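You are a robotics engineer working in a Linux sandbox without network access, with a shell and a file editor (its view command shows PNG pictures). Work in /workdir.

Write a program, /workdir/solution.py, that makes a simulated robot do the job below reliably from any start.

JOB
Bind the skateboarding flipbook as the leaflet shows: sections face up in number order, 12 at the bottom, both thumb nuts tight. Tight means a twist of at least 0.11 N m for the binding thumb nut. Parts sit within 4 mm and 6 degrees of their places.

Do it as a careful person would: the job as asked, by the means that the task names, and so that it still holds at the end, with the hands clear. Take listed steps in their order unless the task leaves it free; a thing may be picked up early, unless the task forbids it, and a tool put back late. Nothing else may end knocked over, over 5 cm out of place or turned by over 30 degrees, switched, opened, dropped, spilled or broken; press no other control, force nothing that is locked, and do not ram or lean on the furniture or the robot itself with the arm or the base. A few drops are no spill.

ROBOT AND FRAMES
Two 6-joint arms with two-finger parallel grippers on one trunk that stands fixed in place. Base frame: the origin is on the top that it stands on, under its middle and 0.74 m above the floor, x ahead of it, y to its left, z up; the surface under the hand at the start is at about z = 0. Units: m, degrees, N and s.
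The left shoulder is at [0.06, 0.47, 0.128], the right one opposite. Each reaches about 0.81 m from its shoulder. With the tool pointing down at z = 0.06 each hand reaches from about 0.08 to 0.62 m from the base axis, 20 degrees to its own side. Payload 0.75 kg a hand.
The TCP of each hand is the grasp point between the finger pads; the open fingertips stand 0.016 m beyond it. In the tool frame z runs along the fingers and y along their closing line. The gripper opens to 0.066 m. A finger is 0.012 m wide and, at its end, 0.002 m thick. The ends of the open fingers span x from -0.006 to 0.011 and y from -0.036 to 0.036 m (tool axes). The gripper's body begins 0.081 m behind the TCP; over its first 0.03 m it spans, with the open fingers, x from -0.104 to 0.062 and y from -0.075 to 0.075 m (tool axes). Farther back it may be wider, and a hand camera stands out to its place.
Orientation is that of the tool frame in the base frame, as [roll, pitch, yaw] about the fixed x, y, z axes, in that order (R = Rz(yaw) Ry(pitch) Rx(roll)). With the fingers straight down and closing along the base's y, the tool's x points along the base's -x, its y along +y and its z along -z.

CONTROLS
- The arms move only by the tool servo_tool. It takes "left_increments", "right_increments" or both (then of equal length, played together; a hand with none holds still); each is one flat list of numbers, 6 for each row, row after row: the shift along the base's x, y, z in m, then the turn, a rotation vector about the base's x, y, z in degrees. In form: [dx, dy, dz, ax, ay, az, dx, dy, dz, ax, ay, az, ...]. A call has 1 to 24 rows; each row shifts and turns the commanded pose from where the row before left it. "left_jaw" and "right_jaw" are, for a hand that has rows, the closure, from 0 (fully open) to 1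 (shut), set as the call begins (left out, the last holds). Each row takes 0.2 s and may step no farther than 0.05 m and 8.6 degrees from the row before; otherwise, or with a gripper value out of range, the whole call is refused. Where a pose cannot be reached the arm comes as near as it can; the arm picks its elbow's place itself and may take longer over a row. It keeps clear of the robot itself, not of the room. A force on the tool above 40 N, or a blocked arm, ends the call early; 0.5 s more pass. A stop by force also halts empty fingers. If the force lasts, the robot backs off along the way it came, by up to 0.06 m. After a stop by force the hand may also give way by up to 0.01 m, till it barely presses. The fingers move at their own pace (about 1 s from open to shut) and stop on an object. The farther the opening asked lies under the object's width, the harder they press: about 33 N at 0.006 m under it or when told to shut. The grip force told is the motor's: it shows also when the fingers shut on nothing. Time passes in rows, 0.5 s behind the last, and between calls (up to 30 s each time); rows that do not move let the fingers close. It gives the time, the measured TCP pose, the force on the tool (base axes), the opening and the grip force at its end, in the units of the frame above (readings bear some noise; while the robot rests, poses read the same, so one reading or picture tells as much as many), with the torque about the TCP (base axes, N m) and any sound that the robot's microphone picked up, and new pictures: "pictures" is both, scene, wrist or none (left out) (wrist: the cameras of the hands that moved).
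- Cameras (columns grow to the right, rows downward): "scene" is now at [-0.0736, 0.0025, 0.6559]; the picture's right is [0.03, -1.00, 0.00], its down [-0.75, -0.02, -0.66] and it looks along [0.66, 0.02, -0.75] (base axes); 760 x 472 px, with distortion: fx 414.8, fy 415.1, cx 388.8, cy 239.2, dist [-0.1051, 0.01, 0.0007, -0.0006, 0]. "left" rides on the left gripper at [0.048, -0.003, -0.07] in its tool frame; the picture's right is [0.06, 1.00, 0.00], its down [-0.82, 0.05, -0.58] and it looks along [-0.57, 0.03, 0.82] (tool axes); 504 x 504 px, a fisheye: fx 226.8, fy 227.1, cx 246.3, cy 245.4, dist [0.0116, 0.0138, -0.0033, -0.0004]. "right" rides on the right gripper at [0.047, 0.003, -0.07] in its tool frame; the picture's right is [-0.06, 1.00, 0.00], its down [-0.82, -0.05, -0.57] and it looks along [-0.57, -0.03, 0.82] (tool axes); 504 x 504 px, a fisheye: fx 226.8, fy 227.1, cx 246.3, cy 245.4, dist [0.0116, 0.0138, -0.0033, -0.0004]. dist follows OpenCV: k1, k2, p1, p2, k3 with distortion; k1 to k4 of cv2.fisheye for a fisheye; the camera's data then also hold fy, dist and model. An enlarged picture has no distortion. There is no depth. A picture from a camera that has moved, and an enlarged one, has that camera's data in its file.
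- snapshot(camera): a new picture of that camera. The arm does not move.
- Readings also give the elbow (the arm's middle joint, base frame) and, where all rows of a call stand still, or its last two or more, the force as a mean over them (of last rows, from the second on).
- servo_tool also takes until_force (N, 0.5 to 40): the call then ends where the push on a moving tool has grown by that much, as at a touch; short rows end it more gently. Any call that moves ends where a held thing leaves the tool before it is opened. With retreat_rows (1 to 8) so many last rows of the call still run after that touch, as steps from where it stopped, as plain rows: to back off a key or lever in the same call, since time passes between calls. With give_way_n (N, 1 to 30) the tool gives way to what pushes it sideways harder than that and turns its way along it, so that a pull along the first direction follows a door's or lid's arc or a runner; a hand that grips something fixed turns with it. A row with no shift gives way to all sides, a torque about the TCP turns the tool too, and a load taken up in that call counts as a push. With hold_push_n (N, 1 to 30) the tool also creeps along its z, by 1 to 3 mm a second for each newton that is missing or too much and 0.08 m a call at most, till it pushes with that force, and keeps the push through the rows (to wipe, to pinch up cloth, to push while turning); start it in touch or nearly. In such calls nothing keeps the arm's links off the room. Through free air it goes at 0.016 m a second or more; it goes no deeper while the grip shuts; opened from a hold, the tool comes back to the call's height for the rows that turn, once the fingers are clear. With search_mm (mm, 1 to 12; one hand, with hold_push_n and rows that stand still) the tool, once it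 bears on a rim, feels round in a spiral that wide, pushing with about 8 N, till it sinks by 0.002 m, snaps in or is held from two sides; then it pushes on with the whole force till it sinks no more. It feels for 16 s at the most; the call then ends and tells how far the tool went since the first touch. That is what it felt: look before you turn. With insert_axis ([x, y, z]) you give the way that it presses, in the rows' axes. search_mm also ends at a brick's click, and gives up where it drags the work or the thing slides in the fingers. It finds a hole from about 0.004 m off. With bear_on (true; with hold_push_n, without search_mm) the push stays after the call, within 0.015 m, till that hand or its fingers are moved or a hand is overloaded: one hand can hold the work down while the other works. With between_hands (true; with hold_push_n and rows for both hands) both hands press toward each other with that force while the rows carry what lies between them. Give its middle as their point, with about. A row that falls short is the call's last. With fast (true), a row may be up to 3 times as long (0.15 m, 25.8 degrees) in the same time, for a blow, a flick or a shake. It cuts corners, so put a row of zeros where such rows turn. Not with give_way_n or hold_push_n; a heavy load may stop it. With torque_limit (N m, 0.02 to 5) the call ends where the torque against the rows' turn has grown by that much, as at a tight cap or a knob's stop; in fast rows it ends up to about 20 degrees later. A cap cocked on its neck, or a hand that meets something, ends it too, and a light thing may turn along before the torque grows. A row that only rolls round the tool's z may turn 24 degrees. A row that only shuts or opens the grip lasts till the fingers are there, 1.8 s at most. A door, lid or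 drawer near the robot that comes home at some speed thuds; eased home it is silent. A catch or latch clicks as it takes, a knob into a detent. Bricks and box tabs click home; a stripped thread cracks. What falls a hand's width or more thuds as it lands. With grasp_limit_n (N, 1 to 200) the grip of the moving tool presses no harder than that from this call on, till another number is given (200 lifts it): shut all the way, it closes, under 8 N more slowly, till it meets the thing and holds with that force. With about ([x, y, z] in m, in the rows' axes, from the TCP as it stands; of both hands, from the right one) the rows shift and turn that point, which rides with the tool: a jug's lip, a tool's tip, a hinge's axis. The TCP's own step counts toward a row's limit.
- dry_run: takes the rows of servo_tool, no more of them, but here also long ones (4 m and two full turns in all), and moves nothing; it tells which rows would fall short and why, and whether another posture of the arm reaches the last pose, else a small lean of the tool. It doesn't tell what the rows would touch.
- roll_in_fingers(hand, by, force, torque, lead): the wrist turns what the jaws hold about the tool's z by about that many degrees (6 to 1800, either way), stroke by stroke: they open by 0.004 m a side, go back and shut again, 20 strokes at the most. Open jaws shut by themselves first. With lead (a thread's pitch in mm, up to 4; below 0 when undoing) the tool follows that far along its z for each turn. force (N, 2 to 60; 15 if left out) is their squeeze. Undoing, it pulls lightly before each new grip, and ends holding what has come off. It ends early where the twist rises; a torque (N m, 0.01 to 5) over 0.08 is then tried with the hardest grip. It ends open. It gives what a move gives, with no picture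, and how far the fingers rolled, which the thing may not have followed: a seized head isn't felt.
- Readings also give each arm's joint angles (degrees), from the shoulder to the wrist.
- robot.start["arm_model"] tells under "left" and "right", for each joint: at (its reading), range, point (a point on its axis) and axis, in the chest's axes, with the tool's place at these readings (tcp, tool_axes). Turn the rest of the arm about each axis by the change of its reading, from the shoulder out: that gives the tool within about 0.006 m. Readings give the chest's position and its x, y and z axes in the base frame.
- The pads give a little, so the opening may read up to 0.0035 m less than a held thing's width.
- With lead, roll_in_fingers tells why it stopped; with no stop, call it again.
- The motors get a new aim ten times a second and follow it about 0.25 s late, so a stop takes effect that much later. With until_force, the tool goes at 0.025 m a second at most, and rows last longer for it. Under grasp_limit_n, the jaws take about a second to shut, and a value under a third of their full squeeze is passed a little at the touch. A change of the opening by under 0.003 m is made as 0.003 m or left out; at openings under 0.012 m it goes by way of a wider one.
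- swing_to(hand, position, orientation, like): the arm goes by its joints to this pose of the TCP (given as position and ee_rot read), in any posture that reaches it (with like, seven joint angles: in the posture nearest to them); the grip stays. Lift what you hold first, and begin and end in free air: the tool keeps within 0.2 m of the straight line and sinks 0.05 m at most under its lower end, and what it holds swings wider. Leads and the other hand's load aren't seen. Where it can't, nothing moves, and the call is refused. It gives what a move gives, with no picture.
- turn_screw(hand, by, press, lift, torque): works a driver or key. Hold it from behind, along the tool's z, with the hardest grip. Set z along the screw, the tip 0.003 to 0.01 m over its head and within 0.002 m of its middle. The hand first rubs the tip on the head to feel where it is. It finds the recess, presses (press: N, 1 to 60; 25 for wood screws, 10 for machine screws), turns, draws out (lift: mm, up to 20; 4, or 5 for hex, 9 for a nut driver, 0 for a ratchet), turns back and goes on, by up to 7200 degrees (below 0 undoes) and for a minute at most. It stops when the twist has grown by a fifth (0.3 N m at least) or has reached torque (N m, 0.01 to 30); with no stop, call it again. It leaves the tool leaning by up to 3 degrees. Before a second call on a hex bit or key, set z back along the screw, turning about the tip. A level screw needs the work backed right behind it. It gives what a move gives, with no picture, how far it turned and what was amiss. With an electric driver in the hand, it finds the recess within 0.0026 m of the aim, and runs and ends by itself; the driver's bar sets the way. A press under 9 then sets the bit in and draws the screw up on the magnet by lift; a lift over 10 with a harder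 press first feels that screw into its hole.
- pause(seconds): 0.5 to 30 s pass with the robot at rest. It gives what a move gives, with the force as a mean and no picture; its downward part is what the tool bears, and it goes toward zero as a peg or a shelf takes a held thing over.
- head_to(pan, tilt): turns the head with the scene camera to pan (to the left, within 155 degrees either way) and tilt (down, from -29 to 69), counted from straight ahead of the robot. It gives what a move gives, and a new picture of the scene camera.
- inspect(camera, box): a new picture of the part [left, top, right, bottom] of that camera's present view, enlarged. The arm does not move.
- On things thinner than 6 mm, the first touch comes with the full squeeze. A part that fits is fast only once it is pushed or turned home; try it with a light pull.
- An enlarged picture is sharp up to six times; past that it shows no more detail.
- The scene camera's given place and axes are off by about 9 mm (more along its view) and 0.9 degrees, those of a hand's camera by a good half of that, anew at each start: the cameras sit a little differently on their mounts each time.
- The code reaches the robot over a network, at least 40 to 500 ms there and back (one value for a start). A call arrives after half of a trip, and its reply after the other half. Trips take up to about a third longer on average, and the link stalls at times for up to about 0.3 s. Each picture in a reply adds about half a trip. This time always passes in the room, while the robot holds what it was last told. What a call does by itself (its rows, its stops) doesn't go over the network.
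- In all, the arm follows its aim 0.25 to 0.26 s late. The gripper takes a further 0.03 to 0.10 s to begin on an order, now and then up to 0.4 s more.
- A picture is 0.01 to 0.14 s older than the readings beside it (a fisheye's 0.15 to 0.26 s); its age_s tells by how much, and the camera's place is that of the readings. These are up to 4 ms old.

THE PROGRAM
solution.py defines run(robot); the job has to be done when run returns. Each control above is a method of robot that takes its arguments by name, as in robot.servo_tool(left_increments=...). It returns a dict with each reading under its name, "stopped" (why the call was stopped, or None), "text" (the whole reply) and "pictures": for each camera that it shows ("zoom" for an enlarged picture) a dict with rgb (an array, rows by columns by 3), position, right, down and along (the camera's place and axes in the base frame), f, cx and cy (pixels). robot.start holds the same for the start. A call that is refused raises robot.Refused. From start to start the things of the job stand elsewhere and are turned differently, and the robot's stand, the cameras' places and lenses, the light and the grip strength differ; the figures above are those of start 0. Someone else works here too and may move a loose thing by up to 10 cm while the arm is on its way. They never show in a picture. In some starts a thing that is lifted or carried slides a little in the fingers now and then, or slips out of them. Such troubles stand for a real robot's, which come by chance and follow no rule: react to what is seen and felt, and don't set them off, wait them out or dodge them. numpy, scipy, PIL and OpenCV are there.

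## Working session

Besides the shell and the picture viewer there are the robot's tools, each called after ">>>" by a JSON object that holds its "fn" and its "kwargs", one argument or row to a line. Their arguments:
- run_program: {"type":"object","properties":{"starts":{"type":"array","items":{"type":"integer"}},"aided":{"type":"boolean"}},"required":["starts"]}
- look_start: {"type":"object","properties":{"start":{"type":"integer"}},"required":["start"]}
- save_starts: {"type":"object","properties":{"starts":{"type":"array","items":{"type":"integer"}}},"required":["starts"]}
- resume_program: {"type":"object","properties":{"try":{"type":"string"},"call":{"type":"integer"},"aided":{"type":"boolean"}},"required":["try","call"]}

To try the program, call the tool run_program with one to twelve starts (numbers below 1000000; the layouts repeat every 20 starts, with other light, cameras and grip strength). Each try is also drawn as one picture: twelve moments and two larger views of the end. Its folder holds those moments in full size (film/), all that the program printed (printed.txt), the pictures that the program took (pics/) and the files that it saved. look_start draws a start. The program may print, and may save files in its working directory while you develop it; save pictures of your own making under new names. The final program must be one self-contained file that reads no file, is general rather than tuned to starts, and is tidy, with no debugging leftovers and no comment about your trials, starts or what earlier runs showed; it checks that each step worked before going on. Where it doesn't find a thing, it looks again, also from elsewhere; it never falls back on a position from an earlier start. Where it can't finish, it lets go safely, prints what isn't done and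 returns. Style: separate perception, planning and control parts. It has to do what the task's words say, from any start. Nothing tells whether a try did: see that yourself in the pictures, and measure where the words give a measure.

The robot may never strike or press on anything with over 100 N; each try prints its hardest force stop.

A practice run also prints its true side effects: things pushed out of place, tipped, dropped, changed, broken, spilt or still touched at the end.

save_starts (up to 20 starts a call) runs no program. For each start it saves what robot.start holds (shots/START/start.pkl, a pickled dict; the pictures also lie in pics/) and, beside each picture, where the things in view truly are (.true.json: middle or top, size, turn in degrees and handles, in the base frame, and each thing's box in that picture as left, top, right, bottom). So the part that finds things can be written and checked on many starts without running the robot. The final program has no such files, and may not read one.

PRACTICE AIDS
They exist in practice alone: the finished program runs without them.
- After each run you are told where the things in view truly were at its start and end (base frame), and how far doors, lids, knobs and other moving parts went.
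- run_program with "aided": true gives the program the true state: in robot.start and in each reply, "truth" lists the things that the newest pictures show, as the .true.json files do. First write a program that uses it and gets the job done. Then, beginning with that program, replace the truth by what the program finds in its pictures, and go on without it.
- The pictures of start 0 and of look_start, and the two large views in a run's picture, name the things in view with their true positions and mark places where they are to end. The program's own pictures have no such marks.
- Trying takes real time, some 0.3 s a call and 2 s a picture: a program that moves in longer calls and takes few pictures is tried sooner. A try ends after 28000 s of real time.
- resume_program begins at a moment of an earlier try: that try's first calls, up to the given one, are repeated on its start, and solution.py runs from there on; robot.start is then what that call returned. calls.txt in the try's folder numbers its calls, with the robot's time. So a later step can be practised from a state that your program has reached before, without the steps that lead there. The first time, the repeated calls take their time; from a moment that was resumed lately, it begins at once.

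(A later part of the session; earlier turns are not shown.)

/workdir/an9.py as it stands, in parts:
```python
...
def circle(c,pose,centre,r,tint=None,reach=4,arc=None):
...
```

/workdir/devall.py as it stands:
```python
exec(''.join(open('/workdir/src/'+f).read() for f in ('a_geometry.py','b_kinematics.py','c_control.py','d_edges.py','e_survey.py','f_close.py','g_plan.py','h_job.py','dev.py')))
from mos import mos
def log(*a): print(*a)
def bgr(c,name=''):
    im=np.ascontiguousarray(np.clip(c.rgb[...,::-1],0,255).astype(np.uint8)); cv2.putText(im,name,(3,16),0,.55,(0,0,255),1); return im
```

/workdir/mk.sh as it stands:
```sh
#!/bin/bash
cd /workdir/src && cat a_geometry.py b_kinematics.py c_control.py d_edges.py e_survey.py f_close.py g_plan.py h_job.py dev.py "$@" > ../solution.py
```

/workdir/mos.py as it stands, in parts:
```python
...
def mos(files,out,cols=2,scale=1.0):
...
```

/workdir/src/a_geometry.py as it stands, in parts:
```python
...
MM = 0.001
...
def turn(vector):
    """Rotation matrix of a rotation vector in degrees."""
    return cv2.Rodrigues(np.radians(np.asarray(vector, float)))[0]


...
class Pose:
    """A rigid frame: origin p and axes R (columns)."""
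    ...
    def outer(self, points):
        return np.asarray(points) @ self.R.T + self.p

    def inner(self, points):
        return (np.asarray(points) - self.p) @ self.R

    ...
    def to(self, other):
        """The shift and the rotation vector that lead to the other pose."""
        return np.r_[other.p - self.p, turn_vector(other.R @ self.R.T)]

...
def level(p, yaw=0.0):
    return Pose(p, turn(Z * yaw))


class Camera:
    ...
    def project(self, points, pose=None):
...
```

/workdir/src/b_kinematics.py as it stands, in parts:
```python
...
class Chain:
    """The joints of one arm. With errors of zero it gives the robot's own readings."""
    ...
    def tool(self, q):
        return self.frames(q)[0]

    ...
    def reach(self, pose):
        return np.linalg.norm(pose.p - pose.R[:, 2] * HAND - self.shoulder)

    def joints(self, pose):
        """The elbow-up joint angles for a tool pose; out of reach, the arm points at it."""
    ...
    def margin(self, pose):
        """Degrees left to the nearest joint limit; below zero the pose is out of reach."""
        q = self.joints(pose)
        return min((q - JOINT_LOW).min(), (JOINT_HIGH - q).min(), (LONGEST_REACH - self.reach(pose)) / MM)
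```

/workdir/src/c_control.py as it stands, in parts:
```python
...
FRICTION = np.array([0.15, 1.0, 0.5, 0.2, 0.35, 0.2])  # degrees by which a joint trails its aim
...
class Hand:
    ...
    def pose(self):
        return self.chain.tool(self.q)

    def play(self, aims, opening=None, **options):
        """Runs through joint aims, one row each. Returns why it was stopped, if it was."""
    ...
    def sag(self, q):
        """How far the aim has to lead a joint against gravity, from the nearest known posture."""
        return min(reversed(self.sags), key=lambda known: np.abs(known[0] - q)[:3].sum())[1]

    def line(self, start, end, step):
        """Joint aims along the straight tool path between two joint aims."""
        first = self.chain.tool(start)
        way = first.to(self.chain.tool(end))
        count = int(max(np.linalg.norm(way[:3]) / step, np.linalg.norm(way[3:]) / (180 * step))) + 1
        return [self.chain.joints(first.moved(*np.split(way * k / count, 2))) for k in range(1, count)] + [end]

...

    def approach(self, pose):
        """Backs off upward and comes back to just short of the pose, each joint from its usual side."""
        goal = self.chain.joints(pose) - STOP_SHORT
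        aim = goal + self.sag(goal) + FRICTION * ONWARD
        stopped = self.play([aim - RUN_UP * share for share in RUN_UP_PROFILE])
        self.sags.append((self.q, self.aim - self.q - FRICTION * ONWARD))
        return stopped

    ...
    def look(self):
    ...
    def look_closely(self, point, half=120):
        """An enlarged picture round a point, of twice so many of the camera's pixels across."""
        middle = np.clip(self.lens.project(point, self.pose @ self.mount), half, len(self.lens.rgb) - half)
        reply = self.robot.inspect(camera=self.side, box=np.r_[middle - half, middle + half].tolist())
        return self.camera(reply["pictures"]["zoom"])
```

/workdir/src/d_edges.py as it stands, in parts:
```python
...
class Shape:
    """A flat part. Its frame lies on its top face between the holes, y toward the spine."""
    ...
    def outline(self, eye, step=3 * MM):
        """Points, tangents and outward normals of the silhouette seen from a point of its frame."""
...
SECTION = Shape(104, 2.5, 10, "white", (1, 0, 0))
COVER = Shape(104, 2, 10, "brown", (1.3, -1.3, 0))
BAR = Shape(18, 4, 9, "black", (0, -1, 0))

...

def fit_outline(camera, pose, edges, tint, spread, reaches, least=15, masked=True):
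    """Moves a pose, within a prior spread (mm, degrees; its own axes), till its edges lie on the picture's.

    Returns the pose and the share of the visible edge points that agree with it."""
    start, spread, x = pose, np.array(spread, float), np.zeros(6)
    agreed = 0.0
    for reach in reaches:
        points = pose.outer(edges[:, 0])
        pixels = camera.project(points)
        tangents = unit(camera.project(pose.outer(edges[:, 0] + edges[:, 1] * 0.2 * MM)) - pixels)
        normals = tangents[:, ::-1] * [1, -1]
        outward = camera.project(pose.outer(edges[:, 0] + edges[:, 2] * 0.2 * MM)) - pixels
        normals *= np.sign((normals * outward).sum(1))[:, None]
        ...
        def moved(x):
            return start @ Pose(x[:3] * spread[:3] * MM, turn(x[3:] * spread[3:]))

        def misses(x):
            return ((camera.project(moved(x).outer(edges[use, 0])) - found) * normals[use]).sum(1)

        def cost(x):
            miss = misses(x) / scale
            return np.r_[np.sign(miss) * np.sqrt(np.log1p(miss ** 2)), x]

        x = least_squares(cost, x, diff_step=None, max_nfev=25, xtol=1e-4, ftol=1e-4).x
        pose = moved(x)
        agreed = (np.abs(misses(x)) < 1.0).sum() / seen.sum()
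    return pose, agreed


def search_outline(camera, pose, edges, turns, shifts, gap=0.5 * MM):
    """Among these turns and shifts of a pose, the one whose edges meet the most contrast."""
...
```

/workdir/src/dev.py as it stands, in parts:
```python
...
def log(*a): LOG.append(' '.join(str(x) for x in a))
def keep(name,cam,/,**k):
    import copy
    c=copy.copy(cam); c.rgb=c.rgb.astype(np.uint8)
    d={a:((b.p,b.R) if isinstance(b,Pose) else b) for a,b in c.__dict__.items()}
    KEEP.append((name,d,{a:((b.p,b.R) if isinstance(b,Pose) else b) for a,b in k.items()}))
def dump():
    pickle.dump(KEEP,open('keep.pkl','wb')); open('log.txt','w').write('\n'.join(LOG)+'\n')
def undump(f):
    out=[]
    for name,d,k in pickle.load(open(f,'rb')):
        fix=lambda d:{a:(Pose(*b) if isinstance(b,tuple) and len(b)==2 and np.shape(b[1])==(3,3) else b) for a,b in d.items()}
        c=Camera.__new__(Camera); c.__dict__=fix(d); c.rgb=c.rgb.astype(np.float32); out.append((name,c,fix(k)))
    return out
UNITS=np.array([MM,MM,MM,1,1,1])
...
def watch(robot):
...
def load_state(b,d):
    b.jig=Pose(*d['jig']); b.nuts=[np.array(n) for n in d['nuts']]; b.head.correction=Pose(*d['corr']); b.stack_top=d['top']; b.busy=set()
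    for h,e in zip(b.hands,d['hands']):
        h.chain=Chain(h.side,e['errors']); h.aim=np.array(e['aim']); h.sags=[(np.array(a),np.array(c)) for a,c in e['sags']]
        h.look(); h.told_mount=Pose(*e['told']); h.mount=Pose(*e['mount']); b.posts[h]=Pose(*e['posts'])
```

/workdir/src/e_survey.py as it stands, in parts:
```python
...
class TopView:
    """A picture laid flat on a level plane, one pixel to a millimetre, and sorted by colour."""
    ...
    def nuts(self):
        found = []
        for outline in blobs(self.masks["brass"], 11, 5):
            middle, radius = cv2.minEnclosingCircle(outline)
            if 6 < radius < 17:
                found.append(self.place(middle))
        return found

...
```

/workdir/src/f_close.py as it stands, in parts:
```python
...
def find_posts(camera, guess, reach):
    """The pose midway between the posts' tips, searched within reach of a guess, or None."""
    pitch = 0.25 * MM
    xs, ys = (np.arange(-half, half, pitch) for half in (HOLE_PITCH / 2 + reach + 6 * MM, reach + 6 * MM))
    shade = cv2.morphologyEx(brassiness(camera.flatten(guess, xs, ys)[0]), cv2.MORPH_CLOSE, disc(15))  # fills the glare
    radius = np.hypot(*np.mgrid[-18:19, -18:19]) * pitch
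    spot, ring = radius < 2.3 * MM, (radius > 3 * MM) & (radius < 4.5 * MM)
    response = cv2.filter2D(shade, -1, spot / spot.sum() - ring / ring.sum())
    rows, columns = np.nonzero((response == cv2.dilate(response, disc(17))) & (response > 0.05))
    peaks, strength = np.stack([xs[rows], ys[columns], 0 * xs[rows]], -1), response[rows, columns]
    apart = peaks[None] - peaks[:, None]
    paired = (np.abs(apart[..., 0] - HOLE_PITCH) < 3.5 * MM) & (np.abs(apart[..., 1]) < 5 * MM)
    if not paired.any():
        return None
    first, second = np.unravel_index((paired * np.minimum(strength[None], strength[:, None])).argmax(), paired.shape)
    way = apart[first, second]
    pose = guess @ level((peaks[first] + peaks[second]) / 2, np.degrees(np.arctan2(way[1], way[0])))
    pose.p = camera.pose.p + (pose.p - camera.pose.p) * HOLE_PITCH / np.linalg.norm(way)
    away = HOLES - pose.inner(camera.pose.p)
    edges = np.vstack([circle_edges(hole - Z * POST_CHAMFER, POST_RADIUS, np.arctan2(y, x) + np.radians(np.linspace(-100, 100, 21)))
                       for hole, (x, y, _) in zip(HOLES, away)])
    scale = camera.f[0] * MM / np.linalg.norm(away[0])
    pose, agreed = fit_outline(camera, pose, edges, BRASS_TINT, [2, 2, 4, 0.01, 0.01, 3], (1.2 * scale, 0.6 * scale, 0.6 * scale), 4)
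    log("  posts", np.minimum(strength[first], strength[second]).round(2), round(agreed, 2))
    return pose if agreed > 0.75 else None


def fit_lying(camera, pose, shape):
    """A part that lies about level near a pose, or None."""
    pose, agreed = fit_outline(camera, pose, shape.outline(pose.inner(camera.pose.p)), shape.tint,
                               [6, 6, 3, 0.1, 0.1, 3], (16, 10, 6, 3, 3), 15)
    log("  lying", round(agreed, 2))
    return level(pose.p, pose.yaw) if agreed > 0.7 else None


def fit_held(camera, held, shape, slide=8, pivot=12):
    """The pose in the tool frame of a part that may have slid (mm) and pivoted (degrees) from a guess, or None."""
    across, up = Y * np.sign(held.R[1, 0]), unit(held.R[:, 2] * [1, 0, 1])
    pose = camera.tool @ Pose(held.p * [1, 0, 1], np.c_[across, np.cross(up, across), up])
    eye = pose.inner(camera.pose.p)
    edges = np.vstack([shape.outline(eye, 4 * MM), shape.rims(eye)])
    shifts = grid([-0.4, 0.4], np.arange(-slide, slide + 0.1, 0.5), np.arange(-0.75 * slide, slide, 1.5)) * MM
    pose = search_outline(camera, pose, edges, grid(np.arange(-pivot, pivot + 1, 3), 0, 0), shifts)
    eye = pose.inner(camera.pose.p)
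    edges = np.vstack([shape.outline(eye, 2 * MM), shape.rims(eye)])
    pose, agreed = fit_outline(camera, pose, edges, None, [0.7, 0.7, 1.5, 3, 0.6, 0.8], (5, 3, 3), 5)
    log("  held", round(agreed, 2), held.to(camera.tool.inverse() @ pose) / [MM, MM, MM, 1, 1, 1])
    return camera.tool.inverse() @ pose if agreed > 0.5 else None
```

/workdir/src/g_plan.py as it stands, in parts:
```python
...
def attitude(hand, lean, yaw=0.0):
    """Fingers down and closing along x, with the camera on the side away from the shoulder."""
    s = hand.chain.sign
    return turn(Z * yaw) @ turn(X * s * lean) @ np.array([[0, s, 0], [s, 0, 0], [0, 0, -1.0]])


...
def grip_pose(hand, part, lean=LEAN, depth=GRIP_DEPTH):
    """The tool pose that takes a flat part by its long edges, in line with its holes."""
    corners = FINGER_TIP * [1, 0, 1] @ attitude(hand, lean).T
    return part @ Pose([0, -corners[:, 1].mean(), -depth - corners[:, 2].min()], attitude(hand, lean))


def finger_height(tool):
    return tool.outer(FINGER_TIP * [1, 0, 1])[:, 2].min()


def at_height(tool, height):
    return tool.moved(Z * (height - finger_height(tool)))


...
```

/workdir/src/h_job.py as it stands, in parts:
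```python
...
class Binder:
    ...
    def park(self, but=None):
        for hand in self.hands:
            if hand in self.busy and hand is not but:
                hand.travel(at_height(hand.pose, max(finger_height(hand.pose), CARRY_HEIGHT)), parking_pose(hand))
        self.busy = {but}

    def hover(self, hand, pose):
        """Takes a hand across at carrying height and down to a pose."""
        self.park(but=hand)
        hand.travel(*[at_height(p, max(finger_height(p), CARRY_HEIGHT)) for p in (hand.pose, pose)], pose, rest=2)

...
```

```bash
cd /workdir; sed -n '/== front/,/== spine/p' runs/013_start4/log.txt | grep -v MOVED | cut -c1-150 | head -50; echo; grep -B12 -A1 "MOVED 344" runs/013_start6/log.txt | cut -c1-150; grep -B9 RETRY runs/013_start3/log.txt runs/013_start5/log.txt -h| cut -c1-150; sed -n '168,179p' runs/013_start7/calls.txt | cut -c1-200
```

```text
== front cover right 30 432 701.8
  lying 1.0
card [-0.12  1.07  1.65  0.    0.    0.19]
down [ 0.32 -0.83  0.21  0.15 -0.11  0.33]
  held 0.99 [-0.36  0.49  0.43 -0.56  0.46 -0.34]
  held 0.89 [-0.05 -0.04  0.13  0.67 -0.06  0.39]
  posts 0.17 0.86
posts [ 0.41 -0.79  0.16  0.   -0.   -0.47] [306.39 -21.88  65.33]
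over True [ 0.31  0.56  1.88  0.18 -0.15  0.24]
on [-0.45 -0.83 -2.22  0.05 -0.06  0.55] [-0.3, -3.9, 7.7]
  held 0.64 [ 0.58 -0.09  0.45 -0.4  -0.08 -0.24]
sunk [2.63 2.37] ([0.309, -0.048, 0.064], -91.0, 0)
done ([0.31, -0.049, 0.056], -91.0, 0)
== spine bar right 20 471 764.6

== section 3 right 20 316 563.5
  lying 1.0
card [-1.07  1.46 -0.35  0.    0.   -0.15]
down [ 0.55 -0.47  0.22  0.25 -0.24  0.6 ]
  held 0.94 [-0.29 -0.95  0.09  0.26  0.15 -0.51]
  held 0.81 [-0.42 -0.04  0.14 -0.33  4.13  0.6 ]
  posts 0.22 1.0
posts [-1.13 -0.12 -0.66  0.    0.    0.15] [315.22   8.86  65.89]
over True [ 0.31 -0.07 -0.23  0.2  -0.11  0.15]
on [ 0.24  0.02  0.12  0.1  -0.02  0.21] [1.7, 2.4, 3.6]
  held 0.82 [ 0.02  0.13 -0.07  0.65  0.13  0.17]
sunk [4.36 4.8 ] ([0.309, -0.049, 0.063], -90.0, 0)
MOVED 344 5 section 4 [0.309, -0.05, 0.046] [0.312, -0.05, 0.049] -90.0 7
MOVED 345 4 section 4 [0.312, -0.05, 0.049] [0.31, -0.05, 0.046] -91.0 0
down [-0.72 -0.66  0.56 -0.15  0.6   0.83]
  held 0.92 [-1.03  0.22  0.42 -0.66  0.03  0.17]
  held 0.75 [-0.34 -0.03  0.19 -0.11 -0.22 -0.06]
  posts 0.17 0.9
posts [ 1.2   1.48 -0.35  0.    0.    0.01] [313.7   11.86  63.17]
over True [ 0.44 -0.21 -0.99  0.13  0.07  0.05]
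on [ 0.05 -1.62 -5.77 -0.26 -0.02  0.34] [-2.5, -4.7, 9.5]
  held 0.86 [ 0.23  0.08  0.02  0.42 -0.14  0.2 ]
sunk [-1.47 -1.19] ([0.31, -0.047, 0.068], -91.0, 1)
RETRY
--
down [ 0.35  0.75  0.49 -0.44  0.11 -0.77]
  held 0.95 [ 0.41  0.55  0.09  0.21  0.22 -0.48]
  held 0.84 [-0.06 -0.04  0.19  0.24  0.16  0.05]
  posts 0.13 0.98
posts [-0.79 -0.51 -0.46 -0.    0.   -0.13] [294.1   -5.78  64.68]
over True [ 0.02 -0.08  0.5  -0.03 -0.15 -0.2 ]
on [-1.24  1.82 -4.54  0.58  0.22 -0.3 ] [2.5, -1.4, 10.3]
  held 0.88 [ 0.15  0.05 -0.34  0.28 -1.4   0.  ]
sunk [-0.34 -0.62] ([0.311, -0.052, 0.067], -89.0, 1)
RETRY
--
down [ 1.31  0.32  0.19  0.27 -0.61  0.29]
  held 0.97 [-0.43 -1.2   0.29  0.73 -0.16 -0.8 ]
  held 0.82 [-0.23  0.05  0.02  0.11  0.14  0.02]
  posts 0.17 0.95
posts [-0.63 -1.09 -0.91  0.    0.    0.01] [294.03  -6.96  63.64]
over True [ 0.45  0.07 -0.74 -0.07  0.16  0.14]
on [ 0.17 -1.   -6.09 -0.55  0.36  0.45] [0.6, 0.5, 10.4]
  held 0.7 [ 0.42 -0.08 -0.5  -0.21  0.21  0.1 ]
sunk [-2.22 -2.56] ([0.308, -0.049, 0.068], -91.0, 0)
RETRY
168 265.5 s servo_tool
169 265.8 s snapshot
170 269.3 s servo_tool
171 271.5 s servo_tool
172 271.9 s snapshot
173 273.2 s servo_tool
174 274.1 s servo_tool
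175 275.2 s servo_tool
176 276.2 s servo_tool
177 277.3 s servo_tool
178 281.3 s servo_tool
179 281.5 s snapshot
```

```bash
cd /workdir; cat > v7.py <<'E'
exec(open('devall.py').read())
sel=[]
for s in (1,2,3,6):
    for n,c,k in undump(f'runs/013_start{s}/keep.pkl'):
        if n=='absent':
            p=k['part']; im=bgr(c); u=c.project(p.p); M=np.array([[3,0,200-3*u[0]],[0,3,150-3*u[1]]])
            im=cv2.warpAffine(im,M,(400,300),flags=cv2.INTER_CUBIC)
            e=BAR.outline(p.inner(c.pose.p)); q,a=fit_outline(c,p,e,BAR.tint,[6,6,3,.1,.1,3],(16,10,6,3,3),5); print(a,p.to(q)/UNITS)
            for x in c.project(q.outer(e[:,0])): cv2.circle(im,tuple(int(v) for v in (M@np.r_[x,1])),1,(0,0,255),-1)
            sel.append(im)
K=undump('runs/013_start7/keep.pkl'); sel.append(cv2.resize(bgr(K[-1][1]),(300,300)))
mos(sel,'pics/a.png',3,1)
h=type('H',(),dict(chain=Chain('left')))
for lean in (0,10,20,30):
    g=grip_pose(h,level([.175,.347,.02]),lean); print(lean,h.chain.joints(g),h.chain.reach(g))
E
python3 v7.py
```

```text
0.7857142857142857 [-0.58 -0.22  1.79 -0.    0.   -0.08]
0.9464285714285714 [-0.26 -0.21  1.72 -0.01  0.    0.17]
0.6785714285714286 [ 0.07 -1.02  1.55  0.    0.01  0.75]
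0.8214285714285714 [-0.38 -0.16  1.9   0.   -0.    0.24]
0 [ 46.09 -21.86 154.06  -0.    47.8  136.09] 0.1931686115806603
10 [ 35.59 -27.   158.54  11.9   43.23 117.28] 0.17059158599662957
20 [ 21.97 -29.41 162.4   27.86  42.75  92.02] 0.15091378730886945
30 [  6.35 -27.25 165.4   42.8   47.    65.05] 0.13549204861772393
```

View /workdir/pics/a.png

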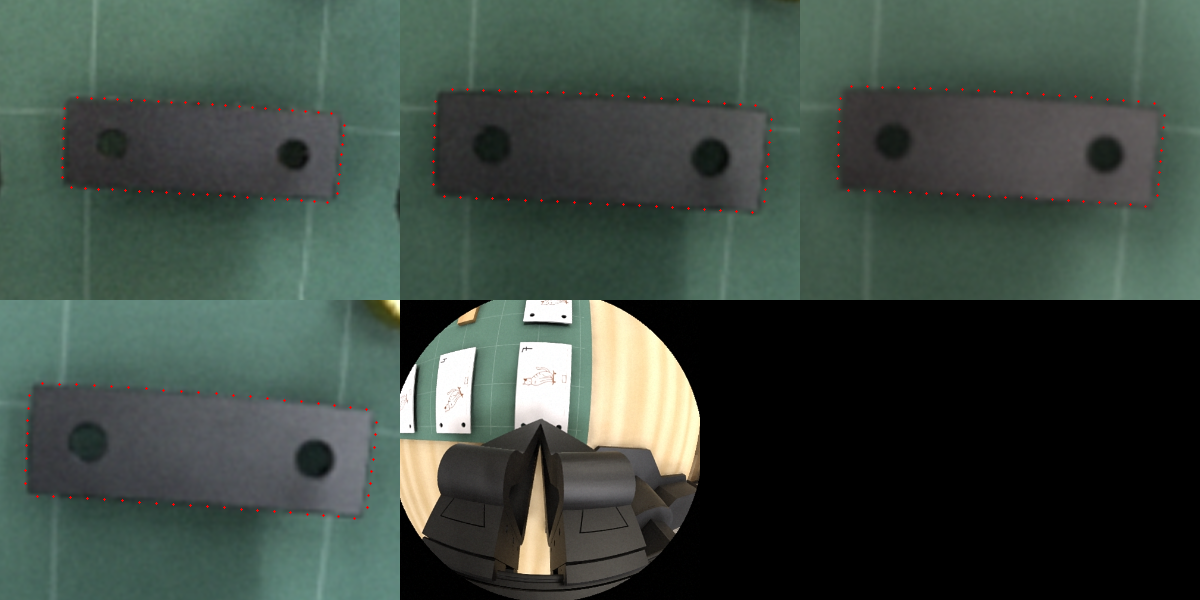

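```bash
cd /workdir; sed -n '/== spine/,$p' runs/013_start4/log.txt | grep -v MOVED | cut -c1-150 | head -32; grep -l dry_run *.py src/*.py; grep -h -i -m3 "fall short\|dry" runs/00*/printed.txt | cut -c1-600 | head -5; python3 - <<'E'
import re,numpy as np,glob
for s in range(8):
    L=open(f'/workdir/runs/013_start{s}/log.txt').read().split('\n'); side=None; D={'left':[],'right':[]}; T={'left':[],'right':[]}
    for l in L:
        if l.startswith('=='): side='left' if 'left' in l else 'right'
        m=re.match(r'posts \[.*\] \[(.*)\]',l)
        if m and side: D[side].append([float(x) for x in m.group(1).split()])
    print(s,*[f'{k} z {np.round(np.array(v)[:,2],1)} sd {np.std(v,0).round(2)}' for k,v in D.items() if v],sep='\n   ')
E
```

```text
== spine bar right 20 471 764.6
  lying 0.82
card [-0.28  1.66  1.9   0.    0.   -0.92]
down [-0.44  0.16  0.88  0.17 -0.07  0.59]
  held 0.99 [-0.4  -0.16  0.51  0.28 -4.63  0.1 ]
  held 0.78 [ 0.36 -0.05 -0.31 -0.13 -3.46 -0.07]
  posts 0.1 0.98
posts [-0.14  0.11  0.88 -0.    0.   -0.5 ] [306.25 -21.77  66.11]
over False [ 1.27  0.52  1.75  0.16 -0.    0.2 ]
on [-0.78 -1.03 -3.18 -0.16  0.34  0.34] [-0.1, -2.7, 9.2]
  held 0.72 [  0.43   0.62  -0.33  -0.27 -11.35  -0.08]
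sunk [0.86 0.52] ([0.311, -0.006, 0.066], -91.0, 8)
RETRY
  held 0.7 [-0.43 -0.28  1.16  0.18 -1.9   0.35]
  posts 0.16 0.83
over True [ 0.13  0.18 -0.17  0.21 -0.16  0.08]
on [ 0.3  -0.15 -6.24  0.18 -0.3   0.53] [-4.0, -6.9, 10.5]
  held 0.8 [ 0.15 -0.03  0.16  0.32  3.57  0.7 ]
sunk [-2.01 -1.37] ([0.309, -0.006, 0.071], -92.0, 10)
RETRY
  held 0.84 [-0.11 -0.36  0.3   0.14  1.07 -0.09]
  posts 0.16 0.86
over True [ 0.21 -0.17  1.43  0.03 -0.02  0.36]
on [ 0.5   0.61 -0.15  0.43 -0.19  0.31] [-2.8, -2.7, 3.2]
  held 0.72 [-0.47  0.18  0.25 -0.58 13.24 -0.23]
sunk [4.96 4.64] ([0.31, -0.008, 0.065], -91.0, 5)
done ([0.31, -0.007, 0.059], -91.0, 0)
STATE 554
0
   left z [65.8 65.8 65.7 65.2 65.1 65.7] sd [0.34 0.24 0.28]
   right z [66.7 67.1 66.5 66.5 66.3 66.8 66.7 67.3] sd [0.4  0.37 0.32]
1
   left z [65.5 65.8 65.3 65.3 65.8 65.5] sd [0.46 0.36 0.21]
   right z [65.6 64.9 65.  65.1 64.9 64.8 65.9] sd [0.4  0.51 0.38]
2
   left z [66.1 65.9 65.2 65.7 65.7 65.4 65.7] sd [0.47 0.34 0.28]
   right z [66.9 66.6 66.3 65.9 66.5 66.1] sd [0.48 0.43 0.32]
3
   left z [66.4 65.3 65.3 65.4 65.2 64.9] sd [0.57 0.36 0.45]
   right z [64.5 63.2 63.2 63.9 63.6 62.8 63.4] sd [0.43 0.53 0.51]
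4
   left z [64.8 64.5 64.5 64.2 64.6 64.5 64.5] sd [0.34 0.38 0.15]
   right z [66.2 65.6 65.3 65.4 65.2 65.1 65.  65.3 66.1] sd [0.47 0.51 0.4 ]
5
   left z [64.7 64.8 64.5 64.5 64.6 64.8 64.8 65.1] sd [0.36 0.37 0.18]
   right z [65.9 64.9 64.9 64.  63.6 64.4 64.5] sd [0.36 0.46 0.69]
6
   left z [66.1 66.  66.  66.3] sd [0.38 0.14 0.11]
   right z [67.1 66.8 66.6 66.6 65.9 66.3 66.7] sd [0.4  0.34 0.35]
7
   left z [65.6 65.6] sd [0.06 0.3  0.02]
   right z [65.6 65.8 65.5] sd [0.15 0.3  0.14]
```

```bash
cd /workdir; cat > v8.py <<'E'
exec(open('devall.py').read())
sel=[]
for n,c,k in undump(f'runs/013_start4/keep.pkl'):
    if k.get('name')=='spine bar':
        sel.append(bgr(c,n)); print(n,finger_height(c.tool)/MM,c.tool.p/MM, 'held' in k and (c.tool@k['held']).p/MM)
mos(sel[:8],'pics/a.png',4,.66)
E
python3 v8.py; sed -n '/== spine/,$p' runs/013_start4/log.txt | head -16 | cut -c1-150;  sed -n '495,505p' runs/013_start4/calls.txt
```

```text
lifted 96.54174849053499 [409.64 -14.19 110.16] [409.9   -5.77 105.29]
look 75.96337921332005 [307.11 -51.59  89.19] [307.29 -42.87  84.58]
look 59.12520517508447 [306.28 -29.92  72.09] [306.73 -20.81  68.39]
look 73.92175703527315 [310.42 -53.96  85.53] [311.46 -44.18  84.33]
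look 62.022951299773595 [305.   -31.95  73.49] [305.8  -21.7   71.29]
look 78.6391219529978 [306.21 -53.63  90.51] [306.74 -43.28  87.75]
look 56.57017598386845 [305.34 -32.73  68.69] [305.72 -22.4   65.26]
done 98.40994497921766 [308.27 -31.01 110.6 ] False
== spine bar right 20 471 764.6
  lying 0.82
card [-0.28  1.66  1.9   0.    0.   -0.92]
down [-0.44  0.16  0.88  0.17 -0.07  0.59]
  held 0.99 [-0.4  -0.16  0.51  0.28 -4.63  0.1 ]
  held 0.78 [ 0.36 -0.05 -0.31 -0.13 -3.46 -0.07]
  posts 0.1 0.98
posts [-0.14  0.11  0.88 -0.    0.   -0.5 ] [306.25 -21.77  66.11]
over False [ 1.27  0.52  1.75  0.16 -0.    0.2 ]
on [-0.78 -1.03 -3.18 -0.16  0.34  0.34] [-0.1, -2.7, 9.2]
  held 0.72 [  0.43   0.62  -0.33  -0.27 -11.35  -0.08]
sunk [0.86 0.52] ([0.311, -0.006, 0.066], -91.0, 8)
RETRY
MOVED 503 1 front cover [0.31, -0.048, 0.057] [0.311, -0.048, 0.074] -90.0 0
MOVED 504 1 front cover [0.311, -0.048, 0.074] [0.313, -0.067, 0.069] -91.0 11
MOVED 505 1 front cover [0.313, -0.067, 0.069] [0.315, -0.067, 0.064] -90.0 12
495 804.0 s servo_tool
496 806.0 s servo_tool
497 808.0 s servo_tool
498 809.2 s servo_tool
499 810.4 s servo_tool
500 811.8 s servo_tool
501 813.0 s servo_tool
502 813.4 s inspect
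503 815.8 s servo_tool
504 817.0 s servo_tool
505 819.1 s servo_tool
```

View /workdir/pics/a.png

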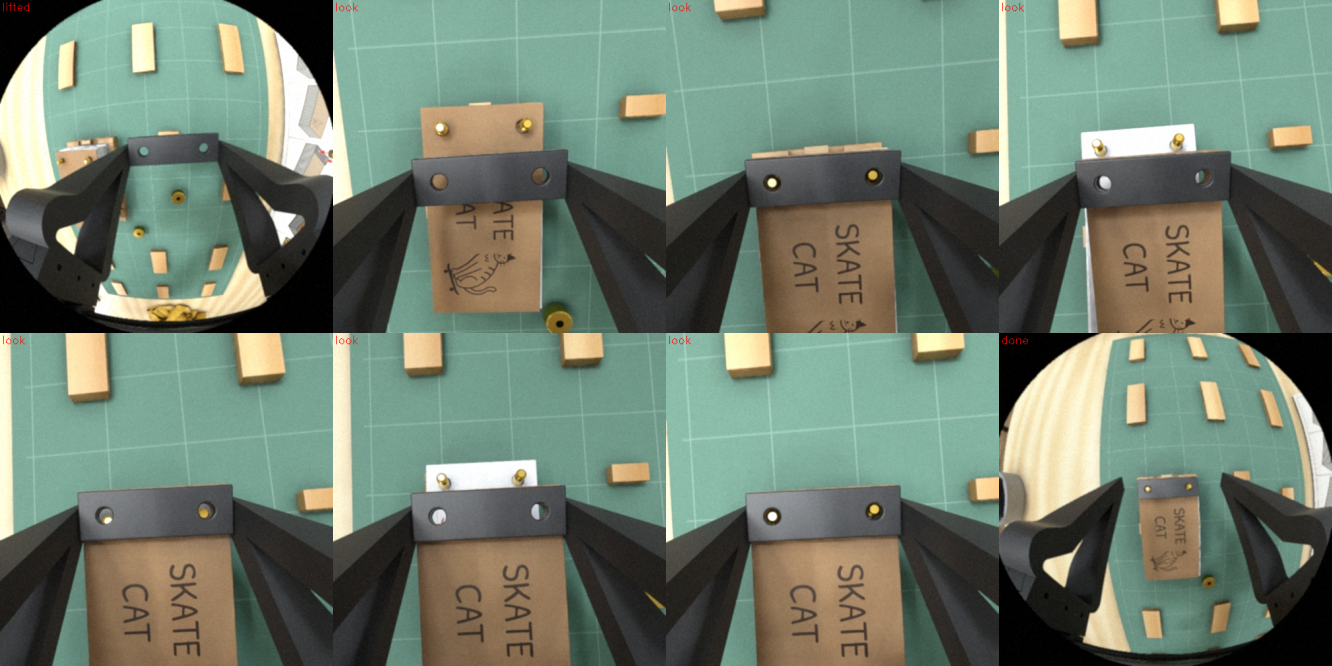

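```bash
cd /workdir; python3 - <<'E'
s=open('src/d_edges.py').read()
s=s.replace("least=15, masked=True):","least=15, masked=True, halo=0.0):")
s=s.replace("""    Returns the pose and the share of the visible edge points that agree with it.\"\"\"""","""    All edges may seem shifted outward alike, by about halo pixels.
    Returns the pose and the share of the visible edge points that agree with it.\"\"\"""")
s=s.replace("np.array(spread, float), np.zeros(6)","np.array(spread, float), np.zeros(7)")
s=s.replace("turn(x[3:] * spread[3:]))","turn(x[3:6] * spread[3:]))")
s=s.replace("* normals[use]).sum(1)\n\n        def cost","* normals[use]).sum(1) + x[6] * halo\n\n        def cost")
s=s.replace("BAR = Shape(18, 4, 9, \"black\", (0, -1, 0))","BAR = Shape(18, 4, 9, \"black\", (1, -1.5, 0.5))")
s=s.replace("    return pose, agreed\n\n\ndef search","    fit_outline.last = x[6] * halo\n    return pose, agreed\n\n\ndef search")
open('src/d_edges.py','w').write(s)
s=open('src/f_close.py').read()
s=s.replace("0.6 * scale), 4)","0.6 * scale), 4, halo=HP)").replace("(5, 3, 3), 5)","(5, 3, 3), 5, halo=HH)").replace("(16, 10, 6, 3, 3), 15)","(16, 10, 6, 3, 3), 10, halo=0.5)")
open('src/f_close.py','w').write(s)
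E
cat > v9.py <<'E'
exec(open('devall.py').read())
import re
def log(*a): pass
for HP,HH in ((0,0),(1,0),(1,1)):
  print('halo',HP,HH); ALL=[]
  for s in range(7):
    K=[(c,k) for n,c,k in undump(f'runs/013_start{s}/keep.pkl') if n=='look']
    T=[float(re.search(r'\(\[.*?, .*?, (.*?)\]',l).group(1)) for l in open(f'runs/013_start{s}/log.txt') if l.startswith('sunk')]
    D={0:[],1:[]}
    for (c,k),(c2,k2),z in zip(K[::2],K[1::2],T):
        if 'section' not in k['name']: continue
        p=find_posts(c,k['posts'],.005); hp=fit_outline.last; h=fit_held(c,k['held'],SECTION); hh=fit_outline.last
        if p is None: continue
        w=c2.tool@h; sunk=p.p[2]+.0025-w.p[2]
        tilt=(w.outer(SECTION.middle)[2]-w.p[2])
        D[int(c.tool.R[1,0]>0)].append([(sunk-(.0667+.00125-z+tilt))/MM,p.p[2]/MM,hp,hh]); ALL.append(D[int(c.tool.R[1,0]>0)][-1][0])
    print(s,*[f'{np.mean(v,0).round(1)} sd {np.std(v,0)[:2].round(1)}' for v in D.values()])
  print(np.mean(ALL).round(2),np.std(ALL).round(2))
E
python3 v9.py; python3 v7.py | head -4
```

```text
halo 0 0
0 [-0.7 65.6  0.   0. ] sd [0.2 0.3] [-0.5 66.7  0.   0. ] sd [0.5 0.3]
1 [-0.4 65.5  0.   0. ] sd [0.5 0.2] [-1.6 65.1  0.   0. ] sd [0.4 0.3]
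2 [-0.8 65.7  0.   0. ] sd [0.3 0.3] [-0.8 66.4  0.   0. ] sd [0.4 0.3]
3 [-1.7 65.4  0.   0. ] sd [0.3 0.5] [-1.7 63.5  0.   0. ] sd [0.5 0.5]
4 [-1.3 64.5  0.   0. ] sd [1.5 0.2] [-1.7 65.4  0.   0. ] sd [0.6 0.4]
5 [-1.3 64.7  0.   0. ] sd [1.  0.1] [-1.6 64.6  0.   0. ] sd [0.5 0.7]
6 [-0.6 66.1  0.   0. ] sd [0.2 0.1] [-0.6 66.5  0.   0. ] sd [0.2 0.4]
-1.12 0.81
halo 1 0
0 [-0.5 65.8 -0.2  0. ] sd [0.2 0.2] [-0.1 67.1 -0.3  0. ] sd [0.3 0.2]
1 [-0.1 65.8 -0.2  0. ] sd [0.6 0.2] [-0.7 65.9 -0.4  0. ] sd [0.4 0.3]
2 [-0.5 66.  -0.3  0. ] sd [0.2 0.2] [ 0.1 67.3 -0.5  0. ] sd [0.4 0.3]
3 [-1.  66.1 -0.4  0. ] sd [0.2 0.3] [-0.4 64.8 -0.9  0. ] sd [0.4 0.3]
4 [-1.  64.8 -0.2  0. ] sd [1.5 0.1] [-0.6 66.5 -0.6  0. ] sd [0.6 0.5]
5 [-0.8 65.1 -0.3  0. ] sd [1.1 0.3] [-0.  66.2 -0.9  0. ] sd [0.3 0.5]
6 [-0.3 66.5 -0.3  0. ] sd [0.4 0.2] [-0.2 66.9 -0.2  0. ] sd [0.2 0.2]
-0.44 0.71
halo 1 1
0 [-0.9 65.8 -0.2 -0.6] sd [0.3 0.2] [-0.3 67.1 -0.3 -0.3] sd [0.3 0.2]
1 [-0.5 65.8 -0.2 -0.5] sd [0.6 0.2] [-1.3 65.9 -0.4 -0.6] sd [0.4 0.3]
2 [-0.7 66.  -0.3 -0.5] sd [0.2 0.2] [-0.2 67.3 -0.5 -0.4] sd [0.4 0.3]
3 [-1.2 66.1 -0.4 -0.3] sd [0.2 0.3] [-0.8 64.8 -0.9 -0.6] sd [0.4 0.3]
4 [-1.3 64.8 -0.2 -0.4] sd [1.5 0.1] [-0.8 66.5 -0.6 -0.3] sd [0.6 0.5]
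5 [-1.2 65.1 -0.3 -0.5] sd [1.1 0.3] [-0.6 66.2 -0.9 -0.7] sd [0.4 0.5]
6 [-0.6 66.5 -0.3 -0.6] sd [0.3 0.2] [-0.6 66.9 -0.2 -0.5] sd [0.2 0.2]
-0.81 0.71
0.9821428571428571 [-0.49 -0.17 -0.92  0.    0.    0.39]
1.0 [-0.15  0.03 -0.44  0.    0.   -0.01]
1.0 [ 0.33 -0.65 -0.42  0.   -0.    0.34]
1.0 [-0.3  -0.12 -0.17 -0.    0.    0.33]
```

```bash
cd /workdir; sed -i 's/halo=HP/halo=1.5/; s/, halo=HH//' src/f_close.py; sed -i '/fit_outline.last/d' src/d_edges.py
cat > src/x5.py <<'E'
def run(robot):
    b=Binder(robot); b.park(); n=0
    for h,y0 in ((b.hands[0],1),(b.hands[1],-1)):
      for x,y in ((.175,.347),(.175,.397),(.225,.397),(.175,.297),(.12,.347),(.275,.447),(.175,.21),(.21,.04),(.12,.1)):
        out=[]
        for lean in (-20,-10,0,10,20):
            g=grip_pose(h,level([x,y*y0,.02]),lean); rows=[]; last=h.nominal.tool(h.aim)
            for p in (at_height(g,.1),g):
                rows+=last.to(p).tolist(); last=p
            r=robot.dry_run(**{h.side+'_increments':rows})
            if n<5 and lean in(0,20): print({k:v for k,v in r.items() if k not in robot.start or k=='text'})
            n+=1
            out.append((lean,'short' if 'short' in r['text'] and 'No row' not in r['text'] else 'ok',round(h.chain.reach(g),3),round(h.chain.margin(g)),len(r['text'])))
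        if y0==1 or x==.175 and y>.3: print(h.side,x,y,*out)
E
./mk.sh x5.py
```

```text
(no output)
```

>>> {"fn": "run_program", "kwargs": {
  "starts": [7],
  "aided": true
}}

```text
start 7: the program ran to its end; ended at 35 s after 92 calls; force stops 0; side effects: none; picture: runs/014_start7/film.png
truly, at the start (base frame, m): card section one middle [0.285, -0.17, 0.018], turned -90.0 degrees; card section two middle [0.175, 0.17, 0.018], turned -90.0 degrees; card section three middle [0.395, -0.305, 0.018], turned -90.0 degrees; card section four middle [0.285, 0.305, 0.018], turned -90.0 degrees; card section five middle [0.395, 0.305, 0.018], turned -90.0 degrees; card section six middle [0.175, -0.305, 0.018], turned -90.0 degrees; card section seven middle [0.175, 0.305, 0.018], turned -90.0 degrees; card section eight middle [0.395, -0.17, 0.018], turned -90.0 degrees; card section nine middle [0.285, 0.17, 0.018], turned -90.0 degrees; card section ten middle [0.395, 0.17, 0.018], turned -90.0 degrees; card section eleven middle [0.175, -0.17, 0.018], turned -90.0 degrees; card section twelve middle [0.285, -0.305, 0.018], turned -90.0 degrees; front cover middle [0.395, 0.0, 0.018], turned -90.0 degrees; spine bar middle [0.31, 0.055, 0.019], turned -90.0 degrees; binding thumb nut middle [0.294, 0.019, 0.016], turned 139.0 degrees; binding thumb nut middle [0.332, -0.047, 0.016], turned 137.0 degrees
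truly, at the end (base frame, m): card section one middle [0.285, -0.17, 0.018], turned -90.0 degrees; card section two middle [0.175, 0.17, 0.018], turned -90.0 degrees; card section three middle [0.395, -0.305, 0.018], turned -90.0 degrees; card section four middle [0.285, 0.305, 0.018], turned -90.0 degrees; card section five middle [0.395, 0.305, 0.018], turned -90.0 degrees; card section six middle [0.175, -0.305, 0.018], turned -90.0 degrees; card section seven middle [0.175, 0.305, 0.018], turned -90.0 degrees; card section eight middle [0.395, -0.17, 0.018], turned -90.0 degrees; card section nine middle [0.285, 0.17, 0.018], turned -90.0 degrees; card section ten middle [0.395, 0.17, 0.018], turned -90.0 degrees; card section eleven middle [0.175, -0.17, 0.018], turned -90.0 degrees; card section twelve middle [0.285, -0.305, 0.018], turned -90.0 degrees; front cover middle [0.395, 0.0, 0.018], turned -90.0 degrees; spine bar middle [0.31, 0.055, 0.019], turned -90.0 degrees; binding thumb nut middle [0.294, 0.019, 0.016], turned 139.0 degrees; binding thumb nut middle [0.332, -0.047, 0.016], turned 137.0 degrees
ees; no clear posture reaches the last pose from here; it does with the tool turned by [21.0, 20.0, -7.0] degrees about the base axes)"}
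left 0.175 0.347 (-20, 'ok', np.float64(0.242), 19, 21) (-10, 'ok', np.float64(0.217), 27, 21) (0, 'short', np.float64(0.193), 24, 240) (10, 'short', np.float64(0.171), 19, 242) (20, 'short', np.float64(0.151), 16, 242)
left 0.175 0.397 (-20, 'short', np.float64(0.204), 25, 161) (-10, 'short', np.float64(0.185), 22, 161) (0, 'short', np.float64(0.167), 19, 161) (10, 'short', np.float64(0.153), 16, 162) (20, 'short', np.float64(0.144), 14, 162)
left 0.225 0.397 (-20, 'ok', np.float64(0.236), 33, 21) (-10, 'ok', np.float64(0.219), 29, 21) (0, 'short', np.float64(0.205), 26, 242) (10, 'short', np.float64(0.193), 24, 243) (20, 'short', np.float64(0.186), 23, 243)
left 0.175 0.297 (-20, 'ok', np.float64(0.283), 15, 21) (-10, 'ok', np.float64(0.256), 20, 21) (0, 'ok', np.float64(0.228), 29, 21) (10, 'ok', np.float64(0.2), 25, 21) (20, 'ok', np.float64(0.173), 20, 21)
left 0.12 0.347 (-20, 'ok', np.float64(0.221), 8, 21) (-10, 'short', np.float64(0.194), 13, 240) (0, 'short', np.float64(0.166), 19, 241) (10, 'short', np.float64(0.14), 13, 242) (20, 'short', np.float64(0.115), 9, 162)
left 0.275 0.447 (-20, 'ok', np.float64(0.251), 36, 21) (-10, 'ok', np.float64(0.243), 34, 21) (0, 'ok', np.float64(0.238), 33, 21) (10, 'ok', np.float64(0.236), 33, 21) (20, 'ok', np.float64(0.238), 33, 21)
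left 0.175 0.21 (-20, 'ok', np.float64(0.361), 11, 21) (-10, 'ok', np.float64(0.33), 14, 21) (0, 'ok', np.float64(0.298), 19, 21) (10, 'ok', np.float64(0.265), 28, 21) (20, 'ok', np.float64(0.233), 32, 21)
left 0.21 0.04 (-20, 'ok', np.float64(0.53), 11, 21) (-10, 'ok', np.float64(0.497), 12, 21) (0, 'ok', np.float64(0.463), 14, 21) (10, 'ok', np.float64(0.428), 19, 21) (20, 'ok', np.float64(0.393), 28, 21)
left 0.12 0.1 (-20, 'ok', np.float64(0.453), 2, 21) (-10, 'ok', np.float64(0.42), 3, 21) (0, 'ok', np.float64(0.384), 4, 21) (10, 'ok', np.float64(0.348), 7, 21) (20, 'ok', np.float64(0.312), 14, 21)
right 0.175 0.347 (-20, 'ok', np.float64(0.242), 19, 21) (-10, 'ok', np.float64(0.217), 27, 21) (0, 'short', np.float64(0.193), 24, 241) (10, 'short', np.float64(0.171), 19, 242) (20, 'short', np.float64(0.151), 16, 243)
right 0.175 0.397 (-20, 'short', np.float64(0.204), 25, 163) (-10, 'short', np.float64(0.185), 22, 163) (0, 'short', np.float64(0.167), 19, 163) (10, 'short', np.float64(0.153), 16, 163) (20, 'short', np.float64(0.144), 14, 163)
```

```bash
cd /workdir; head -c 1200 runs/014_start7/printed.txt; cat runs/013_start0/state.txt | wc -c
```

```text
{'text': "left hand would fall short: row 2 (row 2: the arm would meet the robot's body; short by 0.006 m and 0.0 degrees; no clear posture reaches the last pose from here; it does with the tool turned by [0.0, 15.0, 0.0] degrees about the base axes)", 'left hand would fall short': "row 2 (row 2: the arm would meet the robot's body; short by 0.006 m and 0.0 degrees; no clear posture reaches the last pose from here; it does with the tool turned by [0.0, 15.0, 0.0] degrees about the base axes)"}
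{'text': "left hand would fall short: row 2 (row 2: the arm would meet the robot's body; short by 0.039 m and 0.0 degrees; no clear posture reaches the last pose from here; it does with the tool turned by [21.0, 20.0, -7.0] degrees about the base axes)", 'left hand would fall short': "row 2 (row 2: the arm would meet the robot's body; short by 0.039 m and 0.0 degrees; no clear posture reaches the last pose from here; it does with the tool turned by [21.0, 20.0, -7.0] degrees about the base axes)"}
left 0.175 0.347 (-20, 'ok', np.float64(0.242), 19, 21) (-10, 'ok', np.float64(0.217), 27, 21) (0, 'short', np.float64(0.193), 24, 240) (10, 'short', np.float64(0.171), 19, 242) (20, 'short', np.flo18209
```

```bash
cd /workdir; python3 - <<'E'
s=open('src/c_control.py').read()
a=s.index('    def line(self'); b=s.index('    def approach(self')
s=s[:a]+'''    def line(self, start, pose, step):
        """Joint angles along the straight tool path from given joint angles to a pose."""
        first = self.chain.tool(start)
        way = first.to(pose)
        count = int(max(np.linalg.norm(way[:3]) / step, np.linalg.norm(way[3:]) / (180 * step))) + 1
        return [self.chain.joints(first.moved(*np.split(way * k / count, 2))) for k in range(1, count + 1)]

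    def travel(self, *poses, step=0.04, rest=1, **options):
        """Moves through free air along straight lines, good to a few millimetres."""
        path = [self.q]
        for pose in poses:
            path += self.line(path[-1], pose, step)
        leads = FRICTION * np.clip(np.diff(path, axis=0) / 0.3, -1, 1)
        aims = [q + self.sag(q) + lead for q, lead in zip(path, [0.7 * leads[0], *leads])]
        return self.play(aims + aims[-1:] * rest, **options)

    def can_reach(self, poses):
        """Whether the robot would let the tool go through these poses."""
        told = [self.nominal.tool(q) for q in [self.aim] + [self.chain.joints(pose) for pose in poses]]
        rows = np.ravel([a.to(b) for a, b in zip(told, told[1:])]).tolist()
        return "fall short" not in self.robot.dry_run(**{self.side + "_increments": rows})["text"]

'''+s[b:]
open('src/c_control.py','w').write(s)
E
cat > mkres.sh <<'E'
#!/bin/bash
# mkres.sh rundir experiment
cd /workdir; echo "STATE=$(cat runs/$1/state.txt)" > src/state.py; ./mk.sh state.py $2
E
chmod +x mkres.sh
cat > src/x6.py <<'E'
def log(*a): print(*a)
def run(robot):
    watch(robot); b=Binder(robot); load_state(b,STATE); h=b.hands[1]
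    try:
        nut=b.nuts[0].copy(); nut[2]=.022
        R=attitude(h,0)
        b.hover(h,Pose(nut+Z*.035,R)); c=h.look(); keep('hover',c); keep('hoverz',h.look_closely(nut,60))
        found=TopView(c,nut,(.04,.04)).nuts(); print(nut,found,watch.nuts)
        h.travel(Pose(nut+[0,.05,.03],attitude(h,-25)),rest=2); keep('side',h.look_closely(nut,50))
        h.travel(Pose(nut+[0,-.02,.04],attitude(h,20)),rest=2); keep('top',h.look_closely(nut,50))
        P=b.posts[h]
        b.hover(h,Pose(P.p+Z*.035,R)); keep('posts',h.look_closely(P.p,80))
    finally: dump()
E
./mkres.sh 013_start0 x6.py
```

```text
(no output)
```

>>> {"fn": "resume_program", "kwargs": {
  "try": "013_start0",
  "call": 441,
  "aided": true
}}

```text
start 0: the program ran to its end; ended at 636 s after 11 calls; force stops 0; side effects: none; picture: runs/015_start0/film.png
truly, at the start (base frame, m): card section one middle [0.385, -0.22, 0.018], turned -90.0 degrees; card section two middle [0.275, 0.12, 0.018], turned -90.0 degrees; card section three middle [0.495, -0.355, 0.018], turned -90.0 degrees; card section four middle [0.385, 0.255, 0.018], turned -90.0 degrees; card section five middle [0.495, 0.255, 0.018], turned -90.0 degrees; card section six middle [0.275, -0.355, 0.018], turned -90.0 degrees; card section seven middle [0.275, 0.255, 0.018], turned -90.0 degrees; card section eight middle [0.495, -0.22, 0.018], turned -90.0 degrees; card section nine middle [0.385, 0.12, 0.018], turned -90.0 degrees; card section ten middle [0.495, 0.12, 0.018], turned -90.0 degrees; card section eleven middle [0.275, -0.22, 0.018], turned -90.0 degrees; card section twelve middle [0.385, -0.355, 0.018], turned -90.0 degrees; front cover middle [0.495, -0.05, 0.018], turned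 -90.0 degrees; spine bar middle [0.41, 0.005, 0.019], turned -90.0 degrees; binding thumb nut middle [0.419, -0.07, 0.016], turned -164.0 degrees; binding thumb nut middle [0.344, -0.142, 0.016], turned -50.0 degrees
truly, at the end (base frame, m): card section one middle [0.308, -0.05, 0.054], turned -91.0 degrees; card section two middle [0.309, -0.05, 0.051], turned -91.0 degrees; card section three middle [0.31, -0.05, 0.049], turned -89.0 degrees; card section four middle [0.31, -0.05, 0.046], turned -89.0 degrees; card section five middle [0.309, -0.05, 0.044], turned -89.0 degrees; card section six middle [0.309, -0.05, 0.041], turned -91.0 degrees; card section seven middle [0.31, -0.05, 0.039], turned -90.0 degrees; card section eight middle [0.309, -0.05, 0.036], turned -90.0 degrees; card section nine middle [0.31, -0.05, 0.034], turned -89.0 degrees; card section ten middle [0.31, -0.05, 0.031], turned -89.0 degrees; card section eleven middle [0.31, -0.05, 0.029], turned -90.0 degrees; card section twelve middle [0.31, -0.05, 0.026], turned -90.0 degrees; front cover middle [0.308, -0.05, 0.056], turned -91.0 degrees; spine bar middle [0.309, -0.008, 0.059], turned -91.0 degrees; binding thumb nut middle [0.419, -0.07, 0.016], turned -165.0 degrees; binding thumb nut middle [0.344, -0.142, 0.016], turned -50.0 degrees
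[ 0.41 -0.07  0.02] [array([ 0.41, -0.07,  0.02])] [([0.419, -0.07, 0.016], -164.0, 0), ([0.344, -0.142, 0.016], -50.0, 0)]
```

```bash
cd /workdir; python3 - <<'E'
exec(open('devall.py').read())
mos([bgr(c,n) for n,c,k in undump('runs/015_start0/keep.pkl')],'pics/a.png',3,.85)
E
```

```text
(no output)
```

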